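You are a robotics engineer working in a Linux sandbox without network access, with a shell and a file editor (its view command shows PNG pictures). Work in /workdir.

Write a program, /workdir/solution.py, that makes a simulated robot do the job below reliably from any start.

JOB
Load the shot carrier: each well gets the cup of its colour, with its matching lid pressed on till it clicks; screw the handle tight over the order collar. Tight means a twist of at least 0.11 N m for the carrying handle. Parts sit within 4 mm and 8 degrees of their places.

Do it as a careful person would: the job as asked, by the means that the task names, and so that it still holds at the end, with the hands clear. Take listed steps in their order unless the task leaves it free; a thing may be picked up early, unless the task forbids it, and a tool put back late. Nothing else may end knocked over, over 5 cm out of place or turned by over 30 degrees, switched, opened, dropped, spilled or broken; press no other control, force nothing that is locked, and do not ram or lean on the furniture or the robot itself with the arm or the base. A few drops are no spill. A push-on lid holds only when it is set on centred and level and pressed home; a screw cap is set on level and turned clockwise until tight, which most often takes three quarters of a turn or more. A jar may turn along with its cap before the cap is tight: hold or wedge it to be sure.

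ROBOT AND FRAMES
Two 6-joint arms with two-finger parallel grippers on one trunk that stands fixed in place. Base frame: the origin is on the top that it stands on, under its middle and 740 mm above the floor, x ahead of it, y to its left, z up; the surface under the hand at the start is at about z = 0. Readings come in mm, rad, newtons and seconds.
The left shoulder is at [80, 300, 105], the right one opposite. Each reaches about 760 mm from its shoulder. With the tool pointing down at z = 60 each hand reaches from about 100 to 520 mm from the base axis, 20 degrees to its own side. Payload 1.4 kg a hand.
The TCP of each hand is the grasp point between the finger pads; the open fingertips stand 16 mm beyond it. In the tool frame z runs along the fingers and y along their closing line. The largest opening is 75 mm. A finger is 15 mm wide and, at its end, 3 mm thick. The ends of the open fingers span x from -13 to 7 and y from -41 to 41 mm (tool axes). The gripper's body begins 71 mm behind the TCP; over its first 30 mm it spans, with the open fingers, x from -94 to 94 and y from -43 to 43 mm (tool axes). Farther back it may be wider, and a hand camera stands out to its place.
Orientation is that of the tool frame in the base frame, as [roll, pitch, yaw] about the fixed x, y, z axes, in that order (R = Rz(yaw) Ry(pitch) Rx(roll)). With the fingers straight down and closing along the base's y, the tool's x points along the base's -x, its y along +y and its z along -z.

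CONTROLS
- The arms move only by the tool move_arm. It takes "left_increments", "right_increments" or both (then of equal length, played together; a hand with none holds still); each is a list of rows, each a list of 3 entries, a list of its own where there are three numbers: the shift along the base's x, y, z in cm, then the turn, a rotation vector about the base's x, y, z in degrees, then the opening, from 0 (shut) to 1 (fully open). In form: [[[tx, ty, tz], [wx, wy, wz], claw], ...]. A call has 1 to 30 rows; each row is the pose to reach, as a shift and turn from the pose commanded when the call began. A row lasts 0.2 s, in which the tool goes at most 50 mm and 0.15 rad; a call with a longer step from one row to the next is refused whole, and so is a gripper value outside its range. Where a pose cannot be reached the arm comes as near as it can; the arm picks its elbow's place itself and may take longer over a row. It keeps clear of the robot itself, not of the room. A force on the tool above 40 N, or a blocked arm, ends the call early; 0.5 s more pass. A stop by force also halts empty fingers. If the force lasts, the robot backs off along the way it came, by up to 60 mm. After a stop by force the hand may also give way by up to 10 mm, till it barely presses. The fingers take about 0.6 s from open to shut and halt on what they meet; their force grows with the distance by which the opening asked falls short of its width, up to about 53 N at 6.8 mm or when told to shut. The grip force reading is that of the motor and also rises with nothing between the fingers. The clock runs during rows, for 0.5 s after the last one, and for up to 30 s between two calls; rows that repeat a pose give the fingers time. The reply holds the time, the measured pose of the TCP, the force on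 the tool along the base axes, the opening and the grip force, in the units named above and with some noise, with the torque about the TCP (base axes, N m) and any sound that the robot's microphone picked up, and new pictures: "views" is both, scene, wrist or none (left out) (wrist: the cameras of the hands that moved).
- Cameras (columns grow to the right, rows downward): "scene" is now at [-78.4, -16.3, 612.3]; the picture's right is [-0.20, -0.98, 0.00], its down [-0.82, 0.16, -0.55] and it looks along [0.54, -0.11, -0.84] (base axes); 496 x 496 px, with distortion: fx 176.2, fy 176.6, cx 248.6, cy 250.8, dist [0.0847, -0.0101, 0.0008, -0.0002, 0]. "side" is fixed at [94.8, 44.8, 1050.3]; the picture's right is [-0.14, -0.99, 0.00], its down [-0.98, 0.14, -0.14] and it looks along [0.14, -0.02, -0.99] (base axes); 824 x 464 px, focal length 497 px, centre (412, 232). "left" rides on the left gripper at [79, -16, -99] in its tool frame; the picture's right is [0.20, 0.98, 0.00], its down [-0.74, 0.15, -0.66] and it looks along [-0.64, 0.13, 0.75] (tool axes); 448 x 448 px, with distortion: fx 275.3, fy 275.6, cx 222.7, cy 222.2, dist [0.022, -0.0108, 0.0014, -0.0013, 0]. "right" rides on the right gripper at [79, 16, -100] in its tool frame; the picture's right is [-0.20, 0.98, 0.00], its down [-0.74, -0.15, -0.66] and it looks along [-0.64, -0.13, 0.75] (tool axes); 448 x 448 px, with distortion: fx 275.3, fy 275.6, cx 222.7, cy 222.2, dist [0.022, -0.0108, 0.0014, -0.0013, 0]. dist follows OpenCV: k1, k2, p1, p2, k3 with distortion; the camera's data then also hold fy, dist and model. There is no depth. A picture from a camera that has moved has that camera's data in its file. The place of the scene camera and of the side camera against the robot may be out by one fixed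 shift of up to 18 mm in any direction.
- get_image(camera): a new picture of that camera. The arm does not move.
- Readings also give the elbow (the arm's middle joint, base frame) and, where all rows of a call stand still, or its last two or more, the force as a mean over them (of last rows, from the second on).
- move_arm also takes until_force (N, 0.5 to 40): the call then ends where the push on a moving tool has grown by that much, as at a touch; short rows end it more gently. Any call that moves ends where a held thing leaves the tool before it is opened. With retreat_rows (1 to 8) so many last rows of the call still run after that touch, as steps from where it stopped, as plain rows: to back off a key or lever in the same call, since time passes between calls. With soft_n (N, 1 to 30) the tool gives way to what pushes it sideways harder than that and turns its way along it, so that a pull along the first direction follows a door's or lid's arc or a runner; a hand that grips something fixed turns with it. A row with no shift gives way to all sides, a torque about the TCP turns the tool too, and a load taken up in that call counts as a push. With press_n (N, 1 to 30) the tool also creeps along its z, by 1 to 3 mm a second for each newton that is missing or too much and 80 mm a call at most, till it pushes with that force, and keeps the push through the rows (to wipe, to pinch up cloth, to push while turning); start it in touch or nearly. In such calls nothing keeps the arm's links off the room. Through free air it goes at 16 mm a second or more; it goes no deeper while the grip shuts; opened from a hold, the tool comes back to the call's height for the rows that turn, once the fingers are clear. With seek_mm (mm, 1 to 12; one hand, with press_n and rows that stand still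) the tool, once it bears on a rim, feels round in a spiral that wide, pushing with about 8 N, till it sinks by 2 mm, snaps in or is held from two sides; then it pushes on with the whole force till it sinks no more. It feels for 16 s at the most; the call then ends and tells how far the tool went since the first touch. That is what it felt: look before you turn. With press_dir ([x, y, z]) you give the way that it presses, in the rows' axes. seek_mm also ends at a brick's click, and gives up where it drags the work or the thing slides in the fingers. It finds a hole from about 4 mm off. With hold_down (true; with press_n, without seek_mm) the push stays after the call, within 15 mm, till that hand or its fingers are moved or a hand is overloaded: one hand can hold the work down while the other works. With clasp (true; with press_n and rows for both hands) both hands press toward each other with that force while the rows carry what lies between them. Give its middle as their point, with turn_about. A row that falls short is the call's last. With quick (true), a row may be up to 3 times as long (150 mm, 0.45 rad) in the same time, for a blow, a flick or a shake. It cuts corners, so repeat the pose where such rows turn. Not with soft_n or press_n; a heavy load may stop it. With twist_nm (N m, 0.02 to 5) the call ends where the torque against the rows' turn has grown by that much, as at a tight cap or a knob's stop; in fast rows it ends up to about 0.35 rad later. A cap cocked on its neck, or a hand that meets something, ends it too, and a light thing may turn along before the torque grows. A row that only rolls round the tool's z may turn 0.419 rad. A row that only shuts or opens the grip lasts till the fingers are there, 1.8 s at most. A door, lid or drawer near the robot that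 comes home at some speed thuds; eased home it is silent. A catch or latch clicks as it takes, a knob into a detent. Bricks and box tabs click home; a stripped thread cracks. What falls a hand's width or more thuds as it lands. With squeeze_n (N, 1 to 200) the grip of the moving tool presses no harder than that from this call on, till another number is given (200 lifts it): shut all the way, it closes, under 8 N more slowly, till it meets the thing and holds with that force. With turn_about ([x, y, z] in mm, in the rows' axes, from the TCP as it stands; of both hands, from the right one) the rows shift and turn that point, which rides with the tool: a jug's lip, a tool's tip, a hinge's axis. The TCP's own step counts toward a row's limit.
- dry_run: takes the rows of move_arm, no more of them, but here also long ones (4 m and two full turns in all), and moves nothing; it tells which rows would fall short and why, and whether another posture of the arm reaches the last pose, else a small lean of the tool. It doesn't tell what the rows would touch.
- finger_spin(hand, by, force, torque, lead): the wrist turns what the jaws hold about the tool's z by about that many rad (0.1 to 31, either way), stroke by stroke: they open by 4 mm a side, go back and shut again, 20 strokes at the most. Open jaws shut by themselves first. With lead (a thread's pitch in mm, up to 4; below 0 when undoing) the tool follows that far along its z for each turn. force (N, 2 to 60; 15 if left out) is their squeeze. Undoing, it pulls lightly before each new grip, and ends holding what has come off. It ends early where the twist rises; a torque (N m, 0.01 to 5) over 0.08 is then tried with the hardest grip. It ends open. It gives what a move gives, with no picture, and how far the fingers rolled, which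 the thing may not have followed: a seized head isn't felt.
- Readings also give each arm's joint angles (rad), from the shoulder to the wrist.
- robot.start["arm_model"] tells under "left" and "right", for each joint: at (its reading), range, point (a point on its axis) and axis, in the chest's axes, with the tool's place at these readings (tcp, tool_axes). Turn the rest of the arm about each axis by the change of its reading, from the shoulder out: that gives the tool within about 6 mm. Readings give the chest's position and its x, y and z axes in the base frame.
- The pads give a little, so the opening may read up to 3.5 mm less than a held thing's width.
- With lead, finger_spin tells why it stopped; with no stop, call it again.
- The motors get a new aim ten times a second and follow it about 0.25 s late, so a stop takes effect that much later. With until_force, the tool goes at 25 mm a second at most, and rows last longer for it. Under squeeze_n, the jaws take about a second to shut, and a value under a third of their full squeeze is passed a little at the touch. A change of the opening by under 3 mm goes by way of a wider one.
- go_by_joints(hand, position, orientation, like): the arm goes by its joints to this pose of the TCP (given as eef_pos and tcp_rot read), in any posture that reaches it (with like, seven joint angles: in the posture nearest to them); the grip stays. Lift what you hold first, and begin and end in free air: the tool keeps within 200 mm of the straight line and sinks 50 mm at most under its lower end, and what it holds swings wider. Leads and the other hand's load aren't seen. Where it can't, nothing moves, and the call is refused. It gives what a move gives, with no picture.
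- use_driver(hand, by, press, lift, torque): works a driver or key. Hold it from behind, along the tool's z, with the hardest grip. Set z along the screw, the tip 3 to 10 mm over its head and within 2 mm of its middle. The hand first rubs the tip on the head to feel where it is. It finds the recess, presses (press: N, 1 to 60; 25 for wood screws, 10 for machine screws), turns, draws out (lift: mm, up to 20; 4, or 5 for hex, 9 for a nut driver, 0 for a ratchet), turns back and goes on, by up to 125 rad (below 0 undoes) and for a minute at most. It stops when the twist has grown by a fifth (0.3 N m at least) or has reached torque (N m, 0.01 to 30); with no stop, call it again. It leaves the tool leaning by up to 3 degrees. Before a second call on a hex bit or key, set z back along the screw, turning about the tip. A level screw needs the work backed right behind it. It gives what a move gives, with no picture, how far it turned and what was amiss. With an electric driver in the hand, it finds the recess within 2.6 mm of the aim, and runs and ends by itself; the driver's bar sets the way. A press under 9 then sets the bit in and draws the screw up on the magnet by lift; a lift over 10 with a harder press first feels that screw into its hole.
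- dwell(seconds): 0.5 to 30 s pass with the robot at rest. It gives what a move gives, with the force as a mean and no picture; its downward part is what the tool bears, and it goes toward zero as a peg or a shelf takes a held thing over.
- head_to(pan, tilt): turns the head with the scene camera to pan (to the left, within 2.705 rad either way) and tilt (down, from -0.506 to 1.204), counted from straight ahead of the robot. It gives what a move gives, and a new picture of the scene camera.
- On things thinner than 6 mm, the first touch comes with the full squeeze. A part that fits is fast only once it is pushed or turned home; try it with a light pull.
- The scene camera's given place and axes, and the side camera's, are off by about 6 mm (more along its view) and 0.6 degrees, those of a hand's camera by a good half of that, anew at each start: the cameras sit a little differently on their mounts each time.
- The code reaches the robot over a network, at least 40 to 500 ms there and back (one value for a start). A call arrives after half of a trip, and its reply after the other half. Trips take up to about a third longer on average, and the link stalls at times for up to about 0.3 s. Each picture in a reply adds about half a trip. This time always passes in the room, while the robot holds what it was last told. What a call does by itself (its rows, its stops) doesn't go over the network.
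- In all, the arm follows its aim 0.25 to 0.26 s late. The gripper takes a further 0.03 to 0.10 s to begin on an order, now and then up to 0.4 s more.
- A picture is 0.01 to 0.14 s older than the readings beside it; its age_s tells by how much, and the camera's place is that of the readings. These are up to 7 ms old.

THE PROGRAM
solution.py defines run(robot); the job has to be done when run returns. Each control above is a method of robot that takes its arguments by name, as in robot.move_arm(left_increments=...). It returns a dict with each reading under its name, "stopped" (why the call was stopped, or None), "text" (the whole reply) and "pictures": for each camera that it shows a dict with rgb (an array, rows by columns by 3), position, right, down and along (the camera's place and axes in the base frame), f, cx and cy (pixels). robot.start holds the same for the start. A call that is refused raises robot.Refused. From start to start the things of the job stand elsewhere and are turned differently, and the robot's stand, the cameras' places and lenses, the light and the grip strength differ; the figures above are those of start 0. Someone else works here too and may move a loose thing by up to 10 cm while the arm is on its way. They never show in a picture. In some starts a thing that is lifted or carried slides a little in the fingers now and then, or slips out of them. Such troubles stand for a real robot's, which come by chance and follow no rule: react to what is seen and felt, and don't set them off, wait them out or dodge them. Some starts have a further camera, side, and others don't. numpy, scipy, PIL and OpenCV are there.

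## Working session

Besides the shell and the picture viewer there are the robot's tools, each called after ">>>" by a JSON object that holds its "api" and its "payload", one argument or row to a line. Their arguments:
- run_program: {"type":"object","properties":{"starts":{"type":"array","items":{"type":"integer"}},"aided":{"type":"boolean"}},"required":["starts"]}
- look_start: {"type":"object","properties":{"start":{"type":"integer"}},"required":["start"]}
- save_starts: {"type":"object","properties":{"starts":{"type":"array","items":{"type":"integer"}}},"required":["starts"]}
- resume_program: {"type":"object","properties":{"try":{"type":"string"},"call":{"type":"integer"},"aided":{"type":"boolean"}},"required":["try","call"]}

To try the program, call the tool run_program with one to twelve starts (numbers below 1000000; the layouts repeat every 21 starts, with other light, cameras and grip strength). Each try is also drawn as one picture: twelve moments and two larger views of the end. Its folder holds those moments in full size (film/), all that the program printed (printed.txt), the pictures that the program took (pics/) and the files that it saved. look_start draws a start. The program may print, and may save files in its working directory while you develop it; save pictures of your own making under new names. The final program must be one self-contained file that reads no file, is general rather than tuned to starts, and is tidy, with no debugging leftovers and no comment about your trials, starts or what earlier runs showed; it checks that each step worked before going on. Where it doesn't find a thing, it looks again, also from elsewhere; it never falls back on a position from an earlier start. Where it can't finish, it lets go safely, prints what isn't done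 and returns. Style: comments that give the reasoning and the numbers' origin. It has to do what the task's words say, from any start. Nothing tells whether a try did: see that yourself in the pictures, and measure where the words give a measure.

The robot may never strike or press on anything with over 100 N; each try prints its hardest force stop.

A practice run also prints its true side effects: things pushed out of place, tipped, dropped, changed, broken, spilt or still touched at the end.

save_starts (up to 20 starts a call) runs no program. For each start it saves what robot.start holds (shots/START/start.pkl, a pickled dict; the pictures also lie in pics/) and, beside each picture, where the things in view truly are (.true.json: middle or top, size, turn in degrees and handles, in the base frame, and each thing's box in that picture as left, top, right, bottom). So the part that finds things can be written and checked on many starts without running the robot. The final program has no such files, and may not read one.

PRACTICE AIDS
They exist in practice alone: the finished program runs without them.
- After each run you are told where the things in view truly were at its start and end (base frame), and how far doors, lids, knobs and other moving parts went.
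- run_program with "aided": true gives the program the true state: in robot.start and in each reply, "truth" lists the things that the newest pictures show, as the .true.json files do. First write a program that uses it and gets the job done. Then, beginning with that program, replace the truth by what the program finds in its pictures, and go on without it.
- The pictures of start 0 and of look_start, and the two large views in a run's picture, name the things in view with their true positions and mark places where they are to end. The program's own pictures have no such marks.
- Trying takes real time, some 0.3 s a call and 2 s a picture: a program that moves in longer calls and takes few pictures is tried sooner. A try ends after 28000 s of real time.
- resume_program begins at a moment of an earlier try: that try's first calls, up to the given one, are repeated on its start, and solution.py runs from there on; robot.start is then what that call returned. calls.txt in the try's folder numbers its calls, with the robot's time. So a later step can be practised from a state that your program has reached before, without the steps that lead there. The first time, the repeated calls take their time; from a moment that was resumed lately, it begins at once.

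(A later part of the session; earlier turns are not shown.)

```bash
cd /workdir; cat src/a_head.py src/b_kin.py src/c_parts.py
```

```text
"""Load the shot carrier in the leaflet's order: collar, cups, lids, handle.

Lengths are mm, angles rad, forces N.  The working frame has the table top at z = 0.

The arms' readings are some degrees off and their joints stick, while the collar and the
handle leave about 1 mm of play on the stud.  So each arm first calibrates itself on the
carrier, every pick and every placing is aimed with the hand's own camera, and every fine
move ends in a small dying shake that frees the joints from their friction.
"""
import copy
import functools
import itertools
from collections import namedtuple

import cv2
import numpy as np
from scipy.spatial.distance import cdist
from scipy.spatial.transform import Rotation

DEG, TURN = np.pi / 180, 2 * np.pi
UP = np.array([0.0, 0.0, 1.0])


class Failed(Exception):
    """A step did not work; the message says what was seen or felt."""


# ---------------------------------------------------------------------------- geometry

def rot(vector):
    return Rotation.from_rotvec(vector).as_matrix()


def rotvec(matrix):
    return Rotation.from_matrix(matrix).as_rotvec()


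def rot_x(a):
    c, s = np.cos(a), np.sin(a)
    return np.array([[1, 0, 0], [0, c, -s], [0, s, c]])


def rot_y(a):
    c, s = np.cos(a), np.sin(a)
    return np.array([[c, 0, s], [0, 1, 0], [-s, 0, c]])


def rot_z(a):
    c, s = np.cos(a), np.sin(a)
    return np.array([[c, -s, 0], [s, c, 0], [0, 0, 1]])


def norm(v):
    return np.linalg.norm(v, axis=-1)


def unit(v):
    return v / (norm(v)[..., None] + 1e-12)


def wrap(angle):
    return (angle + np.pi) % (2 * np.pi) - np.pi


def heading(angle):
    return np.array([np.cos(angle), np.sin(angle), 0.0])


def turn_between(a, b):
    """The shortest rotation that takes the unit vector a to b."""
    return rot(unit(np.cross(a, b)) * np.arccos(np.clip(a @ b, -1, 1)))


def circle(radius, z, count, first=0.0, last=360.0):
    """Points on a level arc; its ends are given in degrees."""
    a = (first + (last - first) * (np.arange(count) + 0.5) / count) * DEG
    return np.c_[radius * np.cos(a), radius * np.sin(a), np.full(count, float(z))]


class Pose:
    """A rigid transform: position p and rotation R."""

    def __init__(self, p=(0, 0, 0), R=np.eye(3)):
        self.p, self.R = np.array(p, float), R

    def __mul__(self, other):
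        return Pose(self.p + self.R @ other.p, self.R @ other.R)

    def __call__(self, points):
        return np.asarray(points, float) @ self.R.T + self.p

    def inverse(self):
        return Pose(-self.R.T @ self.p, self.R.T)

    def shifted(self, shift):
        return Pose(self.p + shift, self.R)

    def raised(self, height):
        return self.shifted(height * UP)

    def toward(self, other, share):
        return Pose(self.p + share * (other.p - self.p), rot(share * rotvec(other.R @ self.R.T)) @ self.R)

    def lean(self):
        """Angle between its z axis and the vertical."""
        return np.arccos(np.clip(self.R[2, 2], -1, 1))


def tool_axes(yaw, tilt):
    """Jaws level, the camera looking toward yaw, the fingers pointing forward of straight down by tilt."""
    return rot_z(yaw) @ rot_y(np.pi - tilt)


def yaw_and_tilt(R):
    yaw = np.arctan2(-R[0, 1], R[1, 1])
    return yaw, np.arctan2(R[:, 2] @ heading(yaw), -R[2, 2])


# ---------------------------------------------------------------------------- kinematics

# Link lengths and joint ranges are those of robot.start["arm_model"], without its dummy joint.
SIDE = {"left": 1.0, "right": -1.0}
SHOULDER_OUT, UPPER_ARM, FOREARM, FOREARM_BEND, WRIST = 20.0, 264.0, 252.2, 0.2401, 74.0
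WRIST_TO_TCP = np.array([44.0, 0.0, 166.3])
JOINT_LOW = np.array([-2.583, -1.536, 0.035, -1.536, 0.035, -2.059])
JOINT_HIGH = np.array([3.019, 2.059, 3.054, 1.536, 3.107, 2.059])


def arm_base(hand):
    """Where the arm's first axis passes shoulder height."""
    return np.array([60.0, 300.0 * SIDE[hand], 105.0])


def chain(hand, q):
    """The tool's pose and the points shoulder, elbow, the forearm's corner, first and second wrist joint."""
    side = SIDE[hand]
    R = rot_z(-side * q[0])
    points = [arm_base(hand) + R[:, 0] * SHOULDER_OUT]
    for length, pitch in ((UPPER_ARM, q[1]), (FOREARM * np.sin(FOREARM_BEND), q[1] + q[2] - np.pi / 2),
                          (FOREARM * np.cos(FOREARM_BEND), q[1] + q[2]), (WRIST, q[1] + q[2] + q[3])):
        points.append(points[-1] + length * (np.sin(pitch) * R[:, 0] + np.cos(pitch) * UP))
    R = R @ rot_y(q[1] + q[2] + q[3]) @ rot_x(side * (np.pi / 2 - q[4])) @ rot_z(-side * q[5])
    return Pose(points[-1] + R @ WRIST_TO_TCP, R), np.array(points)


def forward(hand, q):
    return chain(hand, q)[0]


def inverse(hand, pose):
    """Elbow-up joint angles for a tool pose, whatever their ranges; None beyond the arm's length."""
    side = SIDE[hand]
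    wrist = pose(-WRIST_TO_TCP) - arm_base(hand)
    bearing = np.arctan2(wrist[1], wrist[0])
    M = rot_z(-bearing) @ pose.R
    pitch = np.arctan2(M[0, 2], M[2, 2]) % (2 * np.pi)
    out = np.hypot(wrist[0], wrist[1]) - SHOULDER_OUT - WRIST * np.sin(pitch)
    up = wrist[2] - WRIST * np.cos(pitch)
    cos_elbow = (out ** 2 + up ** 2 - UPPER_ARM ** 2 - FOREARM ** 2) / (2 * UPPER_ARM * FOREARM)
    if abs(cos_elbow) > 1:
        return None
    elbow = np.arccos(cos_elbow)
    shoulder = np.arctan2(out, up) - np.arctan2(FOREARM * np.sin(elbow), UPPER_ARM + FOREARM * cos_elbow)
    elbow += FOREARM_BEND
    return np.array([-side * bearing, shoulder, elbow, pitch - shoulder - elbow,
                     np.pi / 2 + side * np.arcsin(np.clip(M[1, 2], -1, 1)), -side * np.arctan2(M[1, 0], M[1, 1])])


def joint_margin(q):
    """Distance from the nearest joint limit; the last 10 mm of the arm's length count as 0.05 rad."""
    if q is None:
        return -1.0
    return min((q - JOINT_LOW).min(), (JOINT_HIGH - q).min(), 0.32 * (q[2] - FOREARM_BEND) * abs(q[2] - FOREARM_BEND))


# ---------------------------------------------------------------------------- the parts

# Every part is a stack of upright cylinders about its foot.  The sizes were measured by fitting
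# these outlines to pictures from many sides.  `stuff` names the look of the surface: edges of
# "shiny", "pale" and "clear" stuff have no fixed colour, "plain" stuff only hides what lies
# behind it, and beside "murky" stuff no edge is trusted at all.
Solid = namedtuple("Solid", "stuff radius bottom top bore x y taper", defaults=(0.0, 0.0, 0.0, 0.0))

COLOURS = ("red", "green", "yellow", "blue")
DECK, WELL_TOP, STUD_TOP, WELL_CIRCLE = 16.0, 32.0, 49.0, 50.0
CUP_HEIGHT, DRINK_LEVEL, LID_HEIGHT, COLLAR_HEIGHT, HANDLE_HEIGHT = 51.7, 42.8, 10.8, 19.6, 104.0
LID_SEAT = 44.0  # a closed lid's skirt ends this far above its cup's foot


def part_solids(kind, colour=None):
    if kind == "cup":
        return [Solid(colour, 22.6, DRINK_LEVEL - 0.05, DRINK_LEVEL), Solid("clear", 22.6, 0.5, DRINK_LEVEL - 0.05, taper=0.078),
                Solid("shiny", 25.06, 50.05, CUP_HEIGHT, 23.4)]
    if kind == "lid":
        return [Solid(colour, 27.66, 0, LID_HEIGHT)]
    if kind == "collar":
        return [Solid("shiny", 13.85, 0, COLLAR_HEIGHT, 5.24), Solid("plain", 5.24, 0, COLLAR_HEIGHT - 0.05)]
    if kind == "handle":
        return [Solid("black", 15.8, 89.9, HANDLE_HEIGHT), Solid("shiny", 6.0, 17.6, 89.9),
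                Solid("pale", 10.6, 17.55, 17.6), Solid("shiny", 10.5, 0.2, 17.55)]
    return [Solid("white", 28.0, 0, 5.0), Solid("murky", 4.0, 5.0, 20.0)]


def carrier_solids(wells):
    """The empty carrier; wells maps each colour to its well's middle in the carrier's frame."""
    solids = [Solid("black", 78.9, 0, DECK - 2), Solid("black", 77.0, DECK - 2, DECK), Solid("murky", 4.5, DECK, STUD_TOP)]
    for colour, (x, y, _) in wells.items():
        solids += [Solid(colour, 26.25, DECK, WELL_TOP - 2, 21.75, x, y),
                   Solid(colour, 26.25, WELL_TOP - 2, WELL_TOP, 22.9, x, y)]
    return solids


def moved_solids(solids, shift):
    return [s._replace(x=s.x + shift[0], y=s.y + shift[1], bottom=s.bottom + shift[2], top=s.top + shift[2])
            for s in solids]
```

```bash
cd /workdir; cat src/d_vision.py
```

```text
# ---------------------------------------------------------------------------- pictures

TABLE_RGB = np.float32([180, 145, 115])  # every picture is balanced so that the table has this colour


def ramp(value, low, high):
    return np.clip((value - low) / (high - low), 0, 1)


def likeness(rgb, stuff):
    """How much balanced colours look like a stuff, from 0 to 1."""
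    r, g, b = (rgb[..., k] + 8 for k in range(3))
    warm, mellow = np.log(r / g), np.log(g / b)  # both about 0.22 on the table, 0.3 in its shadows
    if stuff == "red":
        return ramp(warm - 0.5 * np.abs(mellow), 0.25, 0.6)
    if stuff == "green":
        return ramp(-warm, 0.0, 0.4) * ramp(mellow, -0.05, 0.15)
    if stuff == "yellow":
        return ramp(mellow - warm, 0.12, 0.55) * ramp(warm, -0.2, -0.05)
    if stuff == "blue":
        return ramp(-mellow, 0.12, 0.45)
    if stuff == "white":
        return ramp(warm + mellow, 0.36, 0.18) * ramp(b, 100, 150)
    if stuff == "table":
        return ramp(np.hypot(warm - 0.24, mellow - 0.26), 0.22, 0.12) * ramp(g, 45, 70)
    if stuff == "paper":
        return ramp(b, 110, 170) * ramp(warm, 0.19, 0.12)
    # Black plastic turns grey under a lamp, but never as warm as the table's shadows.
    return ramp(np.maximum(r, g) + 130 * np.clip(np.abs(warm + mellow), 0, 0.4), 170, 110)


def sample(image, pixels):
    pixels = np.asarray(pixels, np.float32)
    return cv2.remap(image, pixels[..., 0], pixels[..., 1], cv2.INTER_LINEAR, borderMode=cv2.BORDER_REPLICATE)


def frame_mask(image):
    return np.pad(np.zeros(np.subtract(image.shape[:2], 6), np.float32), 3, constant_values=1)


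class View:
    """A colour-balanced picture, its camera, and a mask of what the robot hides in it."""

    def __init__(self, picture):
        rgb = np.asarray(picture["rgb"], np.float32)
        r, g, b = (rgb[::3, ::3, k] + 1 for k in range(3))
        table = (r / g > 1.08) & (r / g < 1.45) & (b / g > 0.68) & (b / g < 0.92) & (r / b > 1.24) & (g > 60)
        if table.sum() > 500:
            rgb = rgb * TABLE_RGB / np.percentile(rgb[::3, ::3][table], 65, axis=0).astype(np.float32)
        self.rgb = rgb
        axes = np.column_stack([picture["right"], picture["down"], picture["along"]])
        self.pose = Pose(picture["position"], Rotation.from_matrix(axes).as_matrix())
        self.focal = np.array([picture["f"], picture.get("fy", picture["f"])])
        self.middle = np.array([picture["cx"], picture["cy"]]) - 0.5
        self.lens = np.array(picture.get("dist", np.zeros(5)), float)
        self.hidden = frame_mask(rgb)
        self.maps = {}

    def unmasked(self):
        view = copy.copy(self)
        view.hidden = frame_mask(self.rgb)
        return view

    def like(self, stuff):
        if stuff not in self.maps:
            self.maps[stuff] = likeness(self.rgb, stuff).astype(np.float32)
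        return self.maps[stuff]

    def distort(self, x, y):
        k1, k2, p1, p2, k3 = self.lens
        r = x * x + y * y
        gain = 1 + r * (k1 + r * (k2 + r * k3))
        return x * gain + 2 * p1 * x * y + p2 * (r + 2 * x * x), y * gain + p1 * (r + 2 * y * y) + 2 * p2 * x * y

    def project(self, points):
        local = (np.asarray(points, float) - self.pose.p) @ self.pose.R
        # Clipped outside the picture, where the lens polynomial would fold back into it.
        flat = np.clip(local[..., :2] / np.maximum(local[..., 2:], 1e-3), -1.7, 1.7)
        return np.stack(self.distort(flat[..., 0], flat[..., 1]), -1) * self.focal + self.middle

    def rays(self, pixels):
        seen = (np.asarray(pixels, float) - self.middle) / self.focal
        flat = seen.copy()
        for _ in range(6):
            flat += seen - np.stack(self.distort(flat[..., 0], flat[..., 1]), -1)
        return unit(np.concatenate([flat, np.ones_like(flat[..., :1])], -1)) @ self.pose.R.T

    def on_level(self, pixels, z):
        rays = self.rays(pixels)
        return self.pose.p + rays * ((z - self.pose.p[2]) / np.minimum(rays[..., 2], -1e-3))[..., None]

    def hide(self, points):
        """Mask the convex body with these corners, and three pixels round it."""
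        ahead = (np.asarray(points) - self.pose.p) @ self.pose.R[:, 2] > 1
        if ahead.any():
            hull = cv2.convexHull(self.project(points)[ahead].round().astype(np.int32))
            cv2.fillConvexPoly(self.hidden, hull, 1.0)
            cv2.polylines(self.hidden, [hull], True, 1.0, 6)


# ---------------------------------------------------------------------------- outline fitting

# Share and count of the outline's points that lie on an edge; merit is that share, less for an unlikely pose.
Fit = namedtuple("Fit", "pose share count merit")


def radius_at(solid, height):
    return solid.radius - solid.taper * (solid.top - height)


def first_hit(solids, eye, rays):
    """For each ray the stuff that it meets first ("" for none)."""
    nearest, stuff = np.full(len(rays), np.inf), np.full(len(rays), "", "U8")
    rise = np.where(np.abs(rays[:, 2]) < 1e-9, 1e-9, rays[:, 2])
    for s in solids:
        offset = eye[:2] - [s.x, s.y]
        radius = radius_at(s, eye[2])
        flat = np.maximum(rays[:, 0] ** 2 + rays[:, 1] ** 2 - (s.taper * rise) ** 2, 1e-9)
        closest = (radius * s.taper * rise - rays[:, :2] @ offset) / flat
        miss = offset @ offset / flat - closest ** 2
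        outer, inner = (np.sqrt(np.maximum(r * r / flat - miss, 0)) for r in (radius, s.bore))
        ends = np.sort([(s.bottom - eye[2]) / rise, (s.top - eye[2]) / rise], axis=0)
        enter, leave = np.maximum(ends[0], closest - outer), np.minimum(ends[1], closest + outer)
        enter = np.where(np.abs(enter - closest) < inner, closest + inner, enter)
        hit = (enter < leave) & (enter > 0) & (enter < nearest)
        nearest[hit], stuff[hit] = enter[hit], s.stuff
    return stuff


def outline(view, solids, pose):
    """The visible borders between stuffs: model points, their pixels, outward normals and stuffs."""
    eye = pose.inverse()(view.pose.p)
    points, tangents, stuffs = [], [], []
    for s in solids:
        if s.stuff in ("plain", "murky"):
            continue
        lines = [circle(r, z, int(20 + 1.6 * r)) for z in ([s.top, s.bottom] if s.top - s.bottom > 0.1 else [s.top])
                 for r in (radius_at(s, z), s.bore) if r]
        along = [unit(np.cross(UP, line)) for line in lines]
        dx, dy = eye[:2] - [s.x, s.y]
        if np.hypot(dx, dy) > radius_at(s, eye[2]):
            heights = np.arange(s.bottom + 2, s.top - 1, 2.5)[:, None]
            for side in (-1, 1):
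                angle = np.arctan2(dy, dx) + side * np.arccos(radius_at(s, eye[2]) / np.hypot(dx, dy))
                lines.append(radius_at(s, heights) * heading(angle) + heights * UP)
                along.append(np.ones_like(heights) * (UP + s.taper * heading(angle)))
        points.append(np.vstack(lines) + [s.x, s.y, 0])
        tangents += along
        stuffs += [s.stuff] * len(points[-1])
    points, stuffs = np.vstack(points), np.array(stuffs)
    pixels = view.project(pose(points))
    normals = unit((view.project(pose(points + 0.2 * np.vstack(tangents))) - pixels)[:, ::-1] * [-1, 1])
    far_a, a, b, far_b = (first_hit(solids, eye, view.rays(pixels + step * normals) @ pose.R)
                          for step in (-2.2, -0.4, 0.4, 2.2))
    keep = (a != b) & (a == far_a) & (b == far_b) & ((a == stuffs) | (b == stuffs)) & (a != "murky") & (b != "murky")
    keep &= ~np.isin(stuffs, COLOURS) | ((a != "clear") & (b != "clear"))  # a drink's colour goes on down its cup
    keep &= sample(view.hidden, pixels[None])[0] < 0.01
    normals[b == stuffs] *= -1
    return points[keep], pixels[keep], normals[keep], stuffs[keep]


def find_edges(view, pixels, normals, stuffs, reach):
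    """Search up to `reach` pixels along each normal for the place where its stuff ends."""
    def across(centres, steps):
        return sample(view.rgb, centres[:, None] + steps[:, None] * normals[:, None])

    steps = np.arange(-reach - 1.5, reach + 1.6, 0.5)
    colours = across(pixels, steps)
    inner = (colours[:, :-6] + colours[:, 1:-5]) / 2
    outer = (colours[:, 6:] + colours[:, 5:-1]) / 2
    contrast = np.log((inner + 15) / (outer + 15))
    drop = np.minimum(norm(contrast) + 3 * norm(contrast - contrast.mean(-1, keepdims=True)), 2.5)
    for stuff in set(stuffs) - {"shiny", "pale", "clear"}:
        rows = stuffs == stuff
        fall = likeness(inner[rows], stuff) - likeness(outer[rows], stuff)
        if stuff in ("white", "black"):
            fall += contrast[rows][..., 2] if stuff == "white" else -contrast[rows][..., 0]
        drop[rows] *= ramp(fall, 0, 0.4)
    steps = steps[3:-3]
    best = (drop * (1 - 0.5 * (steps / reach) ** 2)).argmax(1)
    edges = pixels + steps[best, None] * normals
    # The edge lies where the colour is half way; in linear light, or bright things would look too large.
    for _ in range(2):
        light = across(edges, np.arange(-2.5, 2.6, 0.5)) ** 2
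        light -= 0.6 * light.mean(-1, keepdims=True)
        inner, outer = light[:, :2].mean(1, keepdims=True), light[:, -2:].mean(1, keepdims=True)
        inside = ((light[:, 2:-2] - outer) * (inner - outer)).sum(-1) / (((inner - outer) ** 2).sum(-1) + 1)
        edges += np.clip((inside.sum(1) - 3.5) / 2, -0.7, 0.7)[:, None] * normals
    return edges, drop[np.arange(len(best)), best] > 0.2


def fit_outline(view, solids, guess, shift_sd, turn_sd, reaches=(7, 4, 2.5, 2), pivot=(0, 0, 0), start=None):
    """Move a model from `start` until its outline lies on the picture's edges.

    shift_sd and turn_sd tell how far it may be from `guess`, along and about the frame's axes.
    """
    prior = 1 / np.r_[np.ones(3) * shift_sd, np.ones(3) * turn_sd].clip(1e-6) ** 2
    centre = guess(pivot)

    def posed(x):
        turn = rot(x[3:])
        return Pose(centre + x[:3] + turn @ (guess.p - centre), turn @ guess.R)

    x = np.zeros(6) if start is None else np.r_[start(pivot) - centre, rotvec(start.R @ guess.R.T)]
    for reach in reaches:
        points, pixels, normals, stuffs = outline(view, solids, posed(x))
        if len(points) < 10:
            return Fit(guess, 0.0, 0, 0.0)
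        edges, found = find_edges(view, pixels, normals, stuffs, reach)
        trust = found * np.where(stuffs == "clear", W[0], 1)  # a cup's wall and its drink give two edges, 1 mm apart

        def misses(x):
            return ((view.project(posed(x)(points)) - edges) * normals).sum(1)

        slopes = np.array([(misses(x + 1e-4 * e) - misses(x)) / 1e-4 for e in np.eye(6)]).T
        for scale in (0.6, 0.35, 0.22, 0.22):
            weights = trust / (1 + (misses(x) / (scale * reach)) ** 2)
            # Neighbouring edges err together: they count as 30 independent ones, good to 0.3 pixels.
            weighted = slopes.T * weights * min(1, 30 / len(points)) / 0.3 ** 2
            x -= np.linalg.solve(weighted @ slopes + np.diag(prior), weighted @ misses(x) + prior * x)
    matched = found & (np.abs(misses(x)) < 1)
    return Fit(posed(x), matched.mean(), int(matched.sum()), matched.mean() - 0.01 * prior @ x ** 2)


W=[0.2]
def best_fit(fits):
    return max(fits, key=lambda fit: fit.merit)
```

```bash
cd /workdir; cat src/e_arm.py src/f_room.py
```

```text
# ---------------------------------------------------------------------------- an arm

WIDE = 75.0  # the largest opening
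# Corners of a finger as (x, distance from its pad, z) in the tool frame, read off the hand pictures.
FINGER = np.array([[8, 0, 15], [8, 3.5, 15], [-6, 0, 16], [10, 0, -74], [10, 24, -66], [-85, 0, -66]])
FINGER_APEX = np.array([6.0, 1.6, 14.0])
# A shake of about twice the joints' dead band (4 to 7 mrad), mixed so that little of it reaches the tool.
SHAKE = 0.014 * np.array([0.5, 0.6, -1, 1.5, 1, 1])
STIFFNESS = 1000.0 * np.array([80, 80, 80, 10, 10, 10])  # N mm for each rad that a joint is held from its aim
# How far an arm may be from its readings: six joint offsets, the lean and the shift of its base, its
# reach, and the turn of the camera on its mount.
ERROR_SD = np.r_[[3 * DEG] * 6, [1 * DEG] * 2, 20, 20, 5, 5, [0.35 * DEG] * 3]


class Arm:
    """Moves one arm in the working frame, correcting for what it has learned of its own errors."""

    def __init__(self, robot, hand):
        self.robot, self.hand = robot, hand
        self.error = np.zeros(len(ERROR_SD))
        self.clicks = 0
        self.take(robot.start)
        self.command = self.reading
        self.opening = WIDE
        self.parked = self.joints
        self.mount = self.reading.inverse() * View(robot.start["pictures"][hand]).pose
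        self.held = None  # the thing between the fingers
        self.grasp = self.grip = None  # its pose in the tool frame: when it was taken, and as last seen

    def take(self, reply):
        self.reply = reply
        self.reading = Pose(reply[self.hand + "_eef_pos"],
                            Rotation.from_euler("xyz", reply[self.hand + "_tcp_rot"]).as_matrix())
        self.width = reply[self.hand + "_grip_width"]
        self.clicks += any(sound in str(reply.get("heard")) for sound in ("snap", "click"))
        self.joints = inverse(self.hand, self.reading)  # finer than the joint readings
        if self.joints is None:
            self.joints = np.delete(reply[self.hand + "_joint angles"], 2)

    # What the readings mean

    def pose_at(self, joints, error=None):
        """Where the tool truly is when the joints read so."""
        error = self.error if error is None else error
        pose = forward(self.hand, joints + error[:6])
        foot = arm_base(self.hand) * [1, 1, 0]
        reach = error[11] * heading(-SIDE[self.hand] * joints[0])
        return Pose(foot + error[8:11], rot_y(error[7]) @ rot_x(error[6])) * pose.shifted(reach - foot)

    def joints_for(self, pose):
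        """The joint readings that put the tool at a pose; None beyond the arm's length."""
        foot = arm_base(self.hand) * [1, 1, 0]
        base = Pose(foot + self.error[8:11], rot_y(self.error[7]) @ rot_x(self.error[6]))
        local = base.inverse() * pose
        reach = self.error[11] * unit(local(-WRIST_TO_TCP) * [1, 1, 0])
        joints = inverse(self.hand, local.shifted(foot - reach))
        return None if joints is None else joints - self.error[:6]

    @property
    def pose(self):
        return self.pose_at(self.joints)

    @property
    def base(self):
        return arm_base(self.hand) + self.error[8:11]

    # Moving

    def send(self, path, **options):
        """One move_arm call through a list of joint readings."""
        goals = [forward(self.hand, joints) for joints in path]
        rows = [[((g.p - self.command.p) / 10).tolist(), (rotvec(g.R @ self.command.R.T) / DEG).tolist(),
                 float(self.opening / WIDE)] for g in goals]
        self.take(self.robot.move_arm(**{self.hand + "_increments": rows}, **options))
        trouble = self.reply["stopped"] or next((why for key, why in self.reply.items() if "out of reach" in key), None)
        self.command = self.reading if trouble else goals[-1]
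        if trouble:
            raise Failed(f"the {self.hand} arm did not get there: {trouble}")

    def follow(self, path):
        """Go through any number of joint readings, with rows put in where a step is too long for one."""
        rows = [self.aimed_joints()]
        for joints in path:
            step = forward(self.hand, rows[-1]).inverse() * forward(self.hand, joints)
            rows += list(np.linspace(rows[-1], joints, int(max(norm(step.p) / 40, norm(rotvec(step.R)) / 0.12)) + 2)[1:])
        for part in np.array_split(rows[1:], (len(rows) + 28) // 30):
            self.send(part)

    def reach(self, pose):
        joints = self.joints_for(pose)
        if joint_margin(joints) < 0:
            raise Failed(f"the {self.hand} arm does not reach {pose.p.round()}")
        return joints

    def aimed_joints(self):
        joints = inverse(self.hand, self.command)
        return self.joints if joints is None else joints

    def aim(self):
        """The pose that the motors are now heading for."""
        return self.pose_at(self.aimed_joints())

    def bearing_down(self, pose, force):
        """The aim that pushes the held thing straight down with a force, while its seat holds the tool at pose.

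        Merely aiming lower would also push outward with half that force, which tips a cup out of its well.
        """
        joints = self.reach(pose)
        levers = [(self.pose_at(joints + e)(self.grip.p) - self.pose_at(joints - e)(self.grip.p))[2] / 2e-3
                  for e in 1e-3 * np.eye(6)]
        return self.pose_at(joints - force * np.array(levers) / STIFFNESS)

    def glide(self, goal, step=12.0, shake=0.0, calm=0, **options):
        """Go straight to goal, `step` mm a row, shaking on the way and then less and less for `calm` rows."""
        start = self.aim()
        count = int(max(norm(goal.p - start.p) / step, norm(rotvec(goal.R @ start.R.T)) / 0.06)) + 1
        count = min(count, 30 - calm)
        path = [self.reach(start.toward(goal, (k + 1) / count)) for k in range(count)]
        sizes = [shake] * count + list(np.linspace(shake or 1, 0, calm))
        path += path[-1:] * calm
        self.send([q + SHAKE * size * (-1) ** k for k, (q, size) in enumerate(zip(path, sizes))], **options)

    def settle(self, goal):
        """Come to rest at goal, in free air, to about half a millimetre."""
        self.glide(goal, calm=12)
        log("   settle", self.hand, (self.reading.p - self.command.p).round(1), (1000 * (self.joints - self.aimed_joints())).round())  # DEV
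        # Free of friction, what is left between command and reading is sag, and a little chance.
        self.command = self.command.toward(self.reading, 0.6 if norm(self.reading.p - self.command.p) < 2 else 1)

    def stay(self, rows=1, **options):
        row = [[0, 0, 0], [0, 0, 0], float(self.opening / WIDE)]
        self.take(self.robot.move_arm(**{self.hand + "_increments": [row] * rows}, **options))
        return self.reply

    def set_opening(self, opening, **options):
        self.opening = min(opening, WIDE)
        self.stay(3, **options)

    def is_holding(self):
        """The pads give up to 3.5 mm, and a cup is 3 mm narrower below its rim."""
        return self.held is not None and -8 < self.width - 2 * self.held.radius < 3

    # Seeing

    def look(self, rows=1):
        """A picture by the hand's camera, placed in the working frame, with the gripper masked."""
        view = View(self.stay(rows, views="wrist")["pictures"][self.hand])
        view.joints = self.joints
        view.pose = self.mount
        for side in (-1, 1):
            view.hide((FINGER + [0, self.width / 2, 0]) * [1, side, 1])
        view.hide([[x, y, z] for x in (-90, 0) for y in (-110, 0, 110) for z in (-64, -90)])
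        view.pose = self.pose * self.mount
        return view

    def locate_camera(self, views):
        """Find the camera's place on the gripper from where the open fingertips show in its pictures."""
        # The dark fingers stay while the background changes, so each pixel's second brightest value shows them alone.
        red = np.sort([view.rgb[..., 0] for view in views], axis=0)[-2]
        view = copy.copy(views[0])
        view.pose = self.mount
        tips = np.array([(FINGER_APEX + [0, WIDE / 2, 0]) * [1, side, 1] for side in (-1, 1)])
        seen = []
        for left, top in view.project(tips).astype(int) - 35:  # 35 pixels are about 17 mm there
            patch = cv2.resize(red[top:top + 85, left:left + 70], None, fx=4, fy=4, interpolation=cv2.INTER_CUBIC)
            dark = patch < (np.percentile(patch[-20:], 5) + np.median(patch[:160])) / 2
            labels = cv2.connectedComponents(dark.astype(np.uint8))[1]
            rows, columns = np.nonzero(labels == np.bincount(np.r_[0, labels[-1][dark[-1]]]).argmax())
            apex = rows < rows.min() + 10
            seen.append([left + (columns[apex].mean() - 1.5) / 4, top + (rows[apex].mean() - 1.5) / 4])
        across = [np.eye(3) - np.outer(ray, ray) for ray in view.rays(seen)]
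        place = np.linalg.solve(sum(across), across[0] @ tips[0] + across[1] @ tips[1])
        self.tip_miss = norm(across[0] @ (tips[0] - place))  # DEV
        if norm(place - self.mount.p) < 25 and norm(across[0] @ (tips[0] - place)) < 1:  # both rays meet their tips
            self.mount = Pose(place, self.mount.R)

    def calibrate(self, sightings):
        """Fit the arm's errors to (joint readings, a landmark's pose, its pose as seen from the camera)."""
        def misses(x):
            error = x * ERROR_SD
            mount = Pose(R=rot(error[12:] - self.error[12:])) * self.mount
            rows = []
            for joints, landmark, seen in sightings:
                placed = self.pose_at(joints, error) * mount * seen
                rows.append(np.r_[(placed.p - landmark.p) / 0.6, rotvec(placed.R @ landmark.R.T) / (0.25 * DEG)])
            return np.array(rows)

        x = self.error / ERROR_SD
        for tolerance in (np.inf, 6, 3, 3):
            now = misses(x)
            weights = np.repeat(1 / (1 + (norm(now) / tolerance) ** 2 / 6), 6)
            slopes = np.array([(misses(x + 1e-3 * e) - now).ravel() / 1e-3 for e in np.eye(len(x))])
            x = x - np.linalg.solve(slopes * weights @ slopes.T + np.eye(len(x)), slopes * weights @ now.ravel() + x)
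        self.left_over = norm(misses(x))  # DEV
        self.mount = Pose(R=rot((x * ERROR_SD - self.error)[12:])) * self.mount
        self.error = x * ERROR_SD


# ---------------------------------------------------------------------------- keeping clear

# Radius and height of the upright cylinder that holds each kind of thing.
BULK = {"cup": (25.0, CUP_HEIGHT), "lid": (28.0, LID_HEIGHT), "collar": (13.5, COLLAR_HEIGHT),
        "handle": (16.0, HANDLE_HEIGHT), "stand": (27.0, 20.0)}
LEAFLET_HALF, LEAFLET_LENGTH, LEAFLET_SLOPE, LEAFLET_TO_WALL = 210.0, 297.0, 63 * DEG, 210.0
# The head's mast with its clamp, and the arms' feet with their plates: x, y, radius, top.
FIXTURES = [(0, 0, 25, 560), (0, 0, 58, 45)] + [(60, side * y, 45, top) for side in (-1, 1)
                                                for y, top in ((230, 12), (300, 60), (370, 12))]


class Thing:
    def __init__(self, kind, colour, place):
        self.kind, self.colour, self.place = kind, colour, np.array(place, float)
        self.name = f"{colour} {kind}" if colour else kind
        self.solids = part_solids(kind, colour)
        self.radius, self.height = BULK[kind]
        self.berth = self.radius + 8 * (kind == "handle")  # the handle topples at a touch
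        self.seat = None  # its foot in the carrier's frame, once it is loaded
        self.turned, self.twists = 0.0, [0.0]  # how far it has been screwed on, and the torques felt on the way
        self.fastened = False  # pressed on till it clicked, or screwed tight


@functools.lru_cache(None)
def hand_balls(hand, opening):
    """Balls (x, y, z, radius) in the tool frame that cover fingers, gripper body and camera."""
    balls = [(x, side * max(20, opening / 2 + 8), -88, 22) for x in (-75, -45, -15) for side in (-1, 0, 1)]
    balls += [(-44, 0, -125, 42), (35, -10 * SIDE[hand], -115, 22), (81, -16 * SIDE[hand], -104, 25)]
    for z, back, thickness in ((13, -8, 4), (5, -14, 5), (-5, -21, 7), (-17, -30, 10), (-30, -40, 14),
                               (-45, -51, 18), (-60, -70, 26)):
        r = thickness / 2
        balls += [(x, side * (opening / 2 + r), z, r) for side in (-1, 1) for x in np.linspace(back + r, 8 - r, 4)]
    return np.array(balls)


def arm_balls(arm, joints, opening, load=None):
    """The same for the whole arm in the working frame; load is a thing and its pose in the tool frame."""
    pose = arm.pose_at(joints)
    ideal, (shoulder, elbow, corner, wrist, hub) = chain(arm.hand, joints + arm.error[:6])
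    links = np.vstack([hub, np.linspace(wrist, corner, 6), np.linspace(elbow, shoulder, 6)]) + pose.p - ideal.p
    balls = hand_balls(arm.hand, round(opening))
    balls = [np.c_[pose(balls[:, :3]), balls[:, 3]], np.c_[links, [40, 42, 40, 40, 40, 45, 52, 52, 45, 42, 42, 42, 55]]]
    if load:
        thing, grip = load
        rims = np.vstack([circle(r, z, 8) for r in (0.4 * thing.radius, thing.radius) for z in (0, thing.height / 2)])
        balls.insert(0, np.c_[(pose * grip)(rims), np.zeros(len(rims))])
    return np.vstack(balls)


class Room:
    """What stands on the table, and the ways of an arm between it."""

    def __init__(self, arms):
        self.arms = arms
        self.things = {}
        self.carrier = None  # its pose
        self.wells = {}
        self.leaflet = None  # pose of the middle of its lower edge, x toward the wall
        self.random = np.random.default_rng(0)

    def fixtures(self):
        return FIXTURES + np.r_[np.mean([arm.error[8:10] for arm in self.arms.values()], axis=0), 0, 0]

    def other(self, arm):
        return next(a for a in self.arms.values() if a is not arm)

    def belongs(self, thing):
        return thing.kind != "stand" and thing.colour in (None, *self.wells)

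    def loose_things(self):
        return [t for t in self.things.values() if t.seat is None and all(t is not a.held for a in self.arms.values())]

    def loaded_solids(self, but=None):
        """The carrier with what sits on it; a closed cup only hides what is behind it."""
        loaded = [t for t in self.things.values() if t.seat is not None and t is not but]
        closed = [t.colour for t in loaded if t.kind == "lid"]
        return carrier_solids(self.wells) + [s._replace(stuff="plain") if t.kind == "cup" and t.colour in closed else s
                                             for t in loaded for s in moved_solids(t.solids, t.seat)]

    def obstacles(self, arm, spare=(), tall=False, later=False):
        """A function that gives the least distance of some balls from everything but the things in spare.

        With tall, the whole table counts as being as high as the handle, wherever that may have been put.
        With later, the other arm counts as parked.
        """
        posts = list(self.fixtures())
        posts += [(*t.place[:2], t.berth, t.place[2] + t.height) for t in self.things.values()
                  if t not in spare and not any(t is a.held for a in self.arms.values())]
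        if self.carrier:
            posts += [(*self.carrier([s.x, s.y, 0])[:2], s.radius, s.top) for s in carrier_solids(self.wells)]
        posts = np.array(posts, float)
        other = self.other(arm)
        others = arm_balls(other, other.parked if later else other.joints, WIDE)
        others[:, 3] += 30  # the robot halts its arms about 20 mm from each other

        def gap(balls):
            centres, radii = balls[:-2, :3], balls[:-2, 3]  # the last two are the shoulder, which stays put
            beside = norm(centres[:, None, :2] - posts[:, :2]) - posts[:, 2]
            above = centres[:, 2:] - posts[:, 3]
            gaps = np.where((beside > 0) & (above > 0), np.hypot(beside, above), np.maximum(beside, above)).min(1)
            gaps = np.minimum(gaps, (cdist(centres, others[:, :3]) - others[:, 3]).min(1))
            gaps[:-11] = np.minimum(gaps[:-11], norm(centres[:-11, :2] - balls[-1, :2]) - 45 + 99 * (centres[:-11, 2] > 200))
            # Fingers and their load are meant to come close to the table; the rest of the arm is not.
            gaps = np.minimum(gaps, centres[:, 2] + (-HANDLE_HEIGHT if tall else 100 * (radii < 20)))
            if self.leaflet:
                x, y, z = self.leaflet.inverse()(centres).T
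                sheet = np.max([z * np.cos(LEAFLET_SLOPE) - x * np.sin(LEAFLET_SLOPE), np.abs(y) - LEAFLET_HALF,
                                z - LEAFLET_LENGTH * np.sin(LEAFLET_SLOPE)], axis=0)
                gaps = np.minimum(gaps, np.minimum(sheet, LEAFLET_TO_WALL - x) - 10)
            return (gaps - radii).min()

        return gap

    def route(self, arm, goal, effort=4):
        """Joint readings along a free way to goal; with more effort, narrower ways will do."""
        load = (arm.held, arm.grip) if arm.held else None
        may_lean = not (arm.held and arm.held.kind == "cup")
        foot = arm_base(arm.hand) * [1, 1, 0]

        # Ways are straight in (bearing, radius, height, yaw from the bearing, tilt).
        def polar(pose):
            (x, y, z), (yaw, tilt) = pose.p - foot, yaw_and_tilt(pose.R)
            return np.array([np.arctan2(y, x), np.hypot(x, y), z, wrap(yaw - np.arctan2(y, x)), tilt])

        def joints_at(point):
            bearing, radius, height, yaw, tilt = point
            return arm.joints_for(Pose(foot + radius * heading(bearing) + height * UP, tool_axes(bearing + yaw, tilt)))

        ends = np.array([polar(arm.aim()), polar(goal)])
        scale = np.array([max(*ends[:, 1], 300), 1, 1, 300, 300])

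        def spread(corners, step, ease=False):
            lengths = np.r_[0, np.cumsum(norm(np.diff(corners, axis=0) * scale))]
            shares = np.linspace(0, 1, int(lengths[-1] / step) + 4)
            if ease:
                shares = (1 - np.cos(np.pi * shares)) / 2
            return np.array([np.interp(shares * lengths[-1], lengths, c) for c in np.transpose(corners)]).T

        def leaned(point):
            while may_lean and joint_margin(joints_at(point)) < 0.06 and point[4] < 65 * DEG:
                point = point + [0, 0, 0, 0, 4 * DEG]
            return point

        def detours(count):
            for height in (0, 100, 125, 150, 175, 200):
                for farthest in (900, 500, 440, 380, 300):
                    yield [leaned(np.array([p[0], min(p[1], farthest), max(height, p[2]), p[3], p[4]])) for p in ends]
            for _ in range(count):
                vias = ends + self.random.normal(size=(2, 5)) * [0.15, 70, 0, 0.4, 0]
                vias[:, 2] = np.maximum(ends[:, 2], self.random.uniform(80, 220, 2))
                lifts = ends + self.random.uniform(0, 50, (2, 1)) * [0, 0, 1, 0, 0]
                yield [leaned(point) for point in (lifts[0], *vias, lifts[1])]

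        def is_free(corners, gap, margin, at_ends):
            points = spread(corners, 18)[1:-1]
            for point in points[self.random.permutation(len(points))]:
                joints = joints_at(point)
                # The ends may lie close to things, so the gap need only grow on the way from them.
                needed = min(margin, *(at_ends - 2 + margin / 50 * norm((ends - point)[:, :2] * scale[:2])))
                if joint_margin(joints) < 0.005 or gap(arm_balls(arm, joints, arm.width, load)) < needed:
                    return False
            return True

        for tall, margin, count in ((True, 22, 0), (False, 35, 40), (False, 20, 200), (False, 8, 400))[:effort]:
            tests = [(gap, margin, np.array([gap(arm_balls(arm, q, arm.width, load)) for q in (arm.joints, arm.reach(goal))]))
                     for gap in [self.obstacles(arm, tall=t) for t in {tall, False}]]
            for vias in detours(count):
                corners = [ends[0], *vias, ends[1]]
                if all(is_free(corners, *test) for test in tests):
                    path = [joints_at(point) for point in spread(corners, 16 if load else 22, ease=True)[1:]]
                    if all(joints is not None for joints in path):
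                        return path
        raise Failed(f"no free way for the {arm.hand} arm to {goal.p.round()}")

    def travel(self, arm, goal):
        arm.follow(self.route(arm, goal))
```

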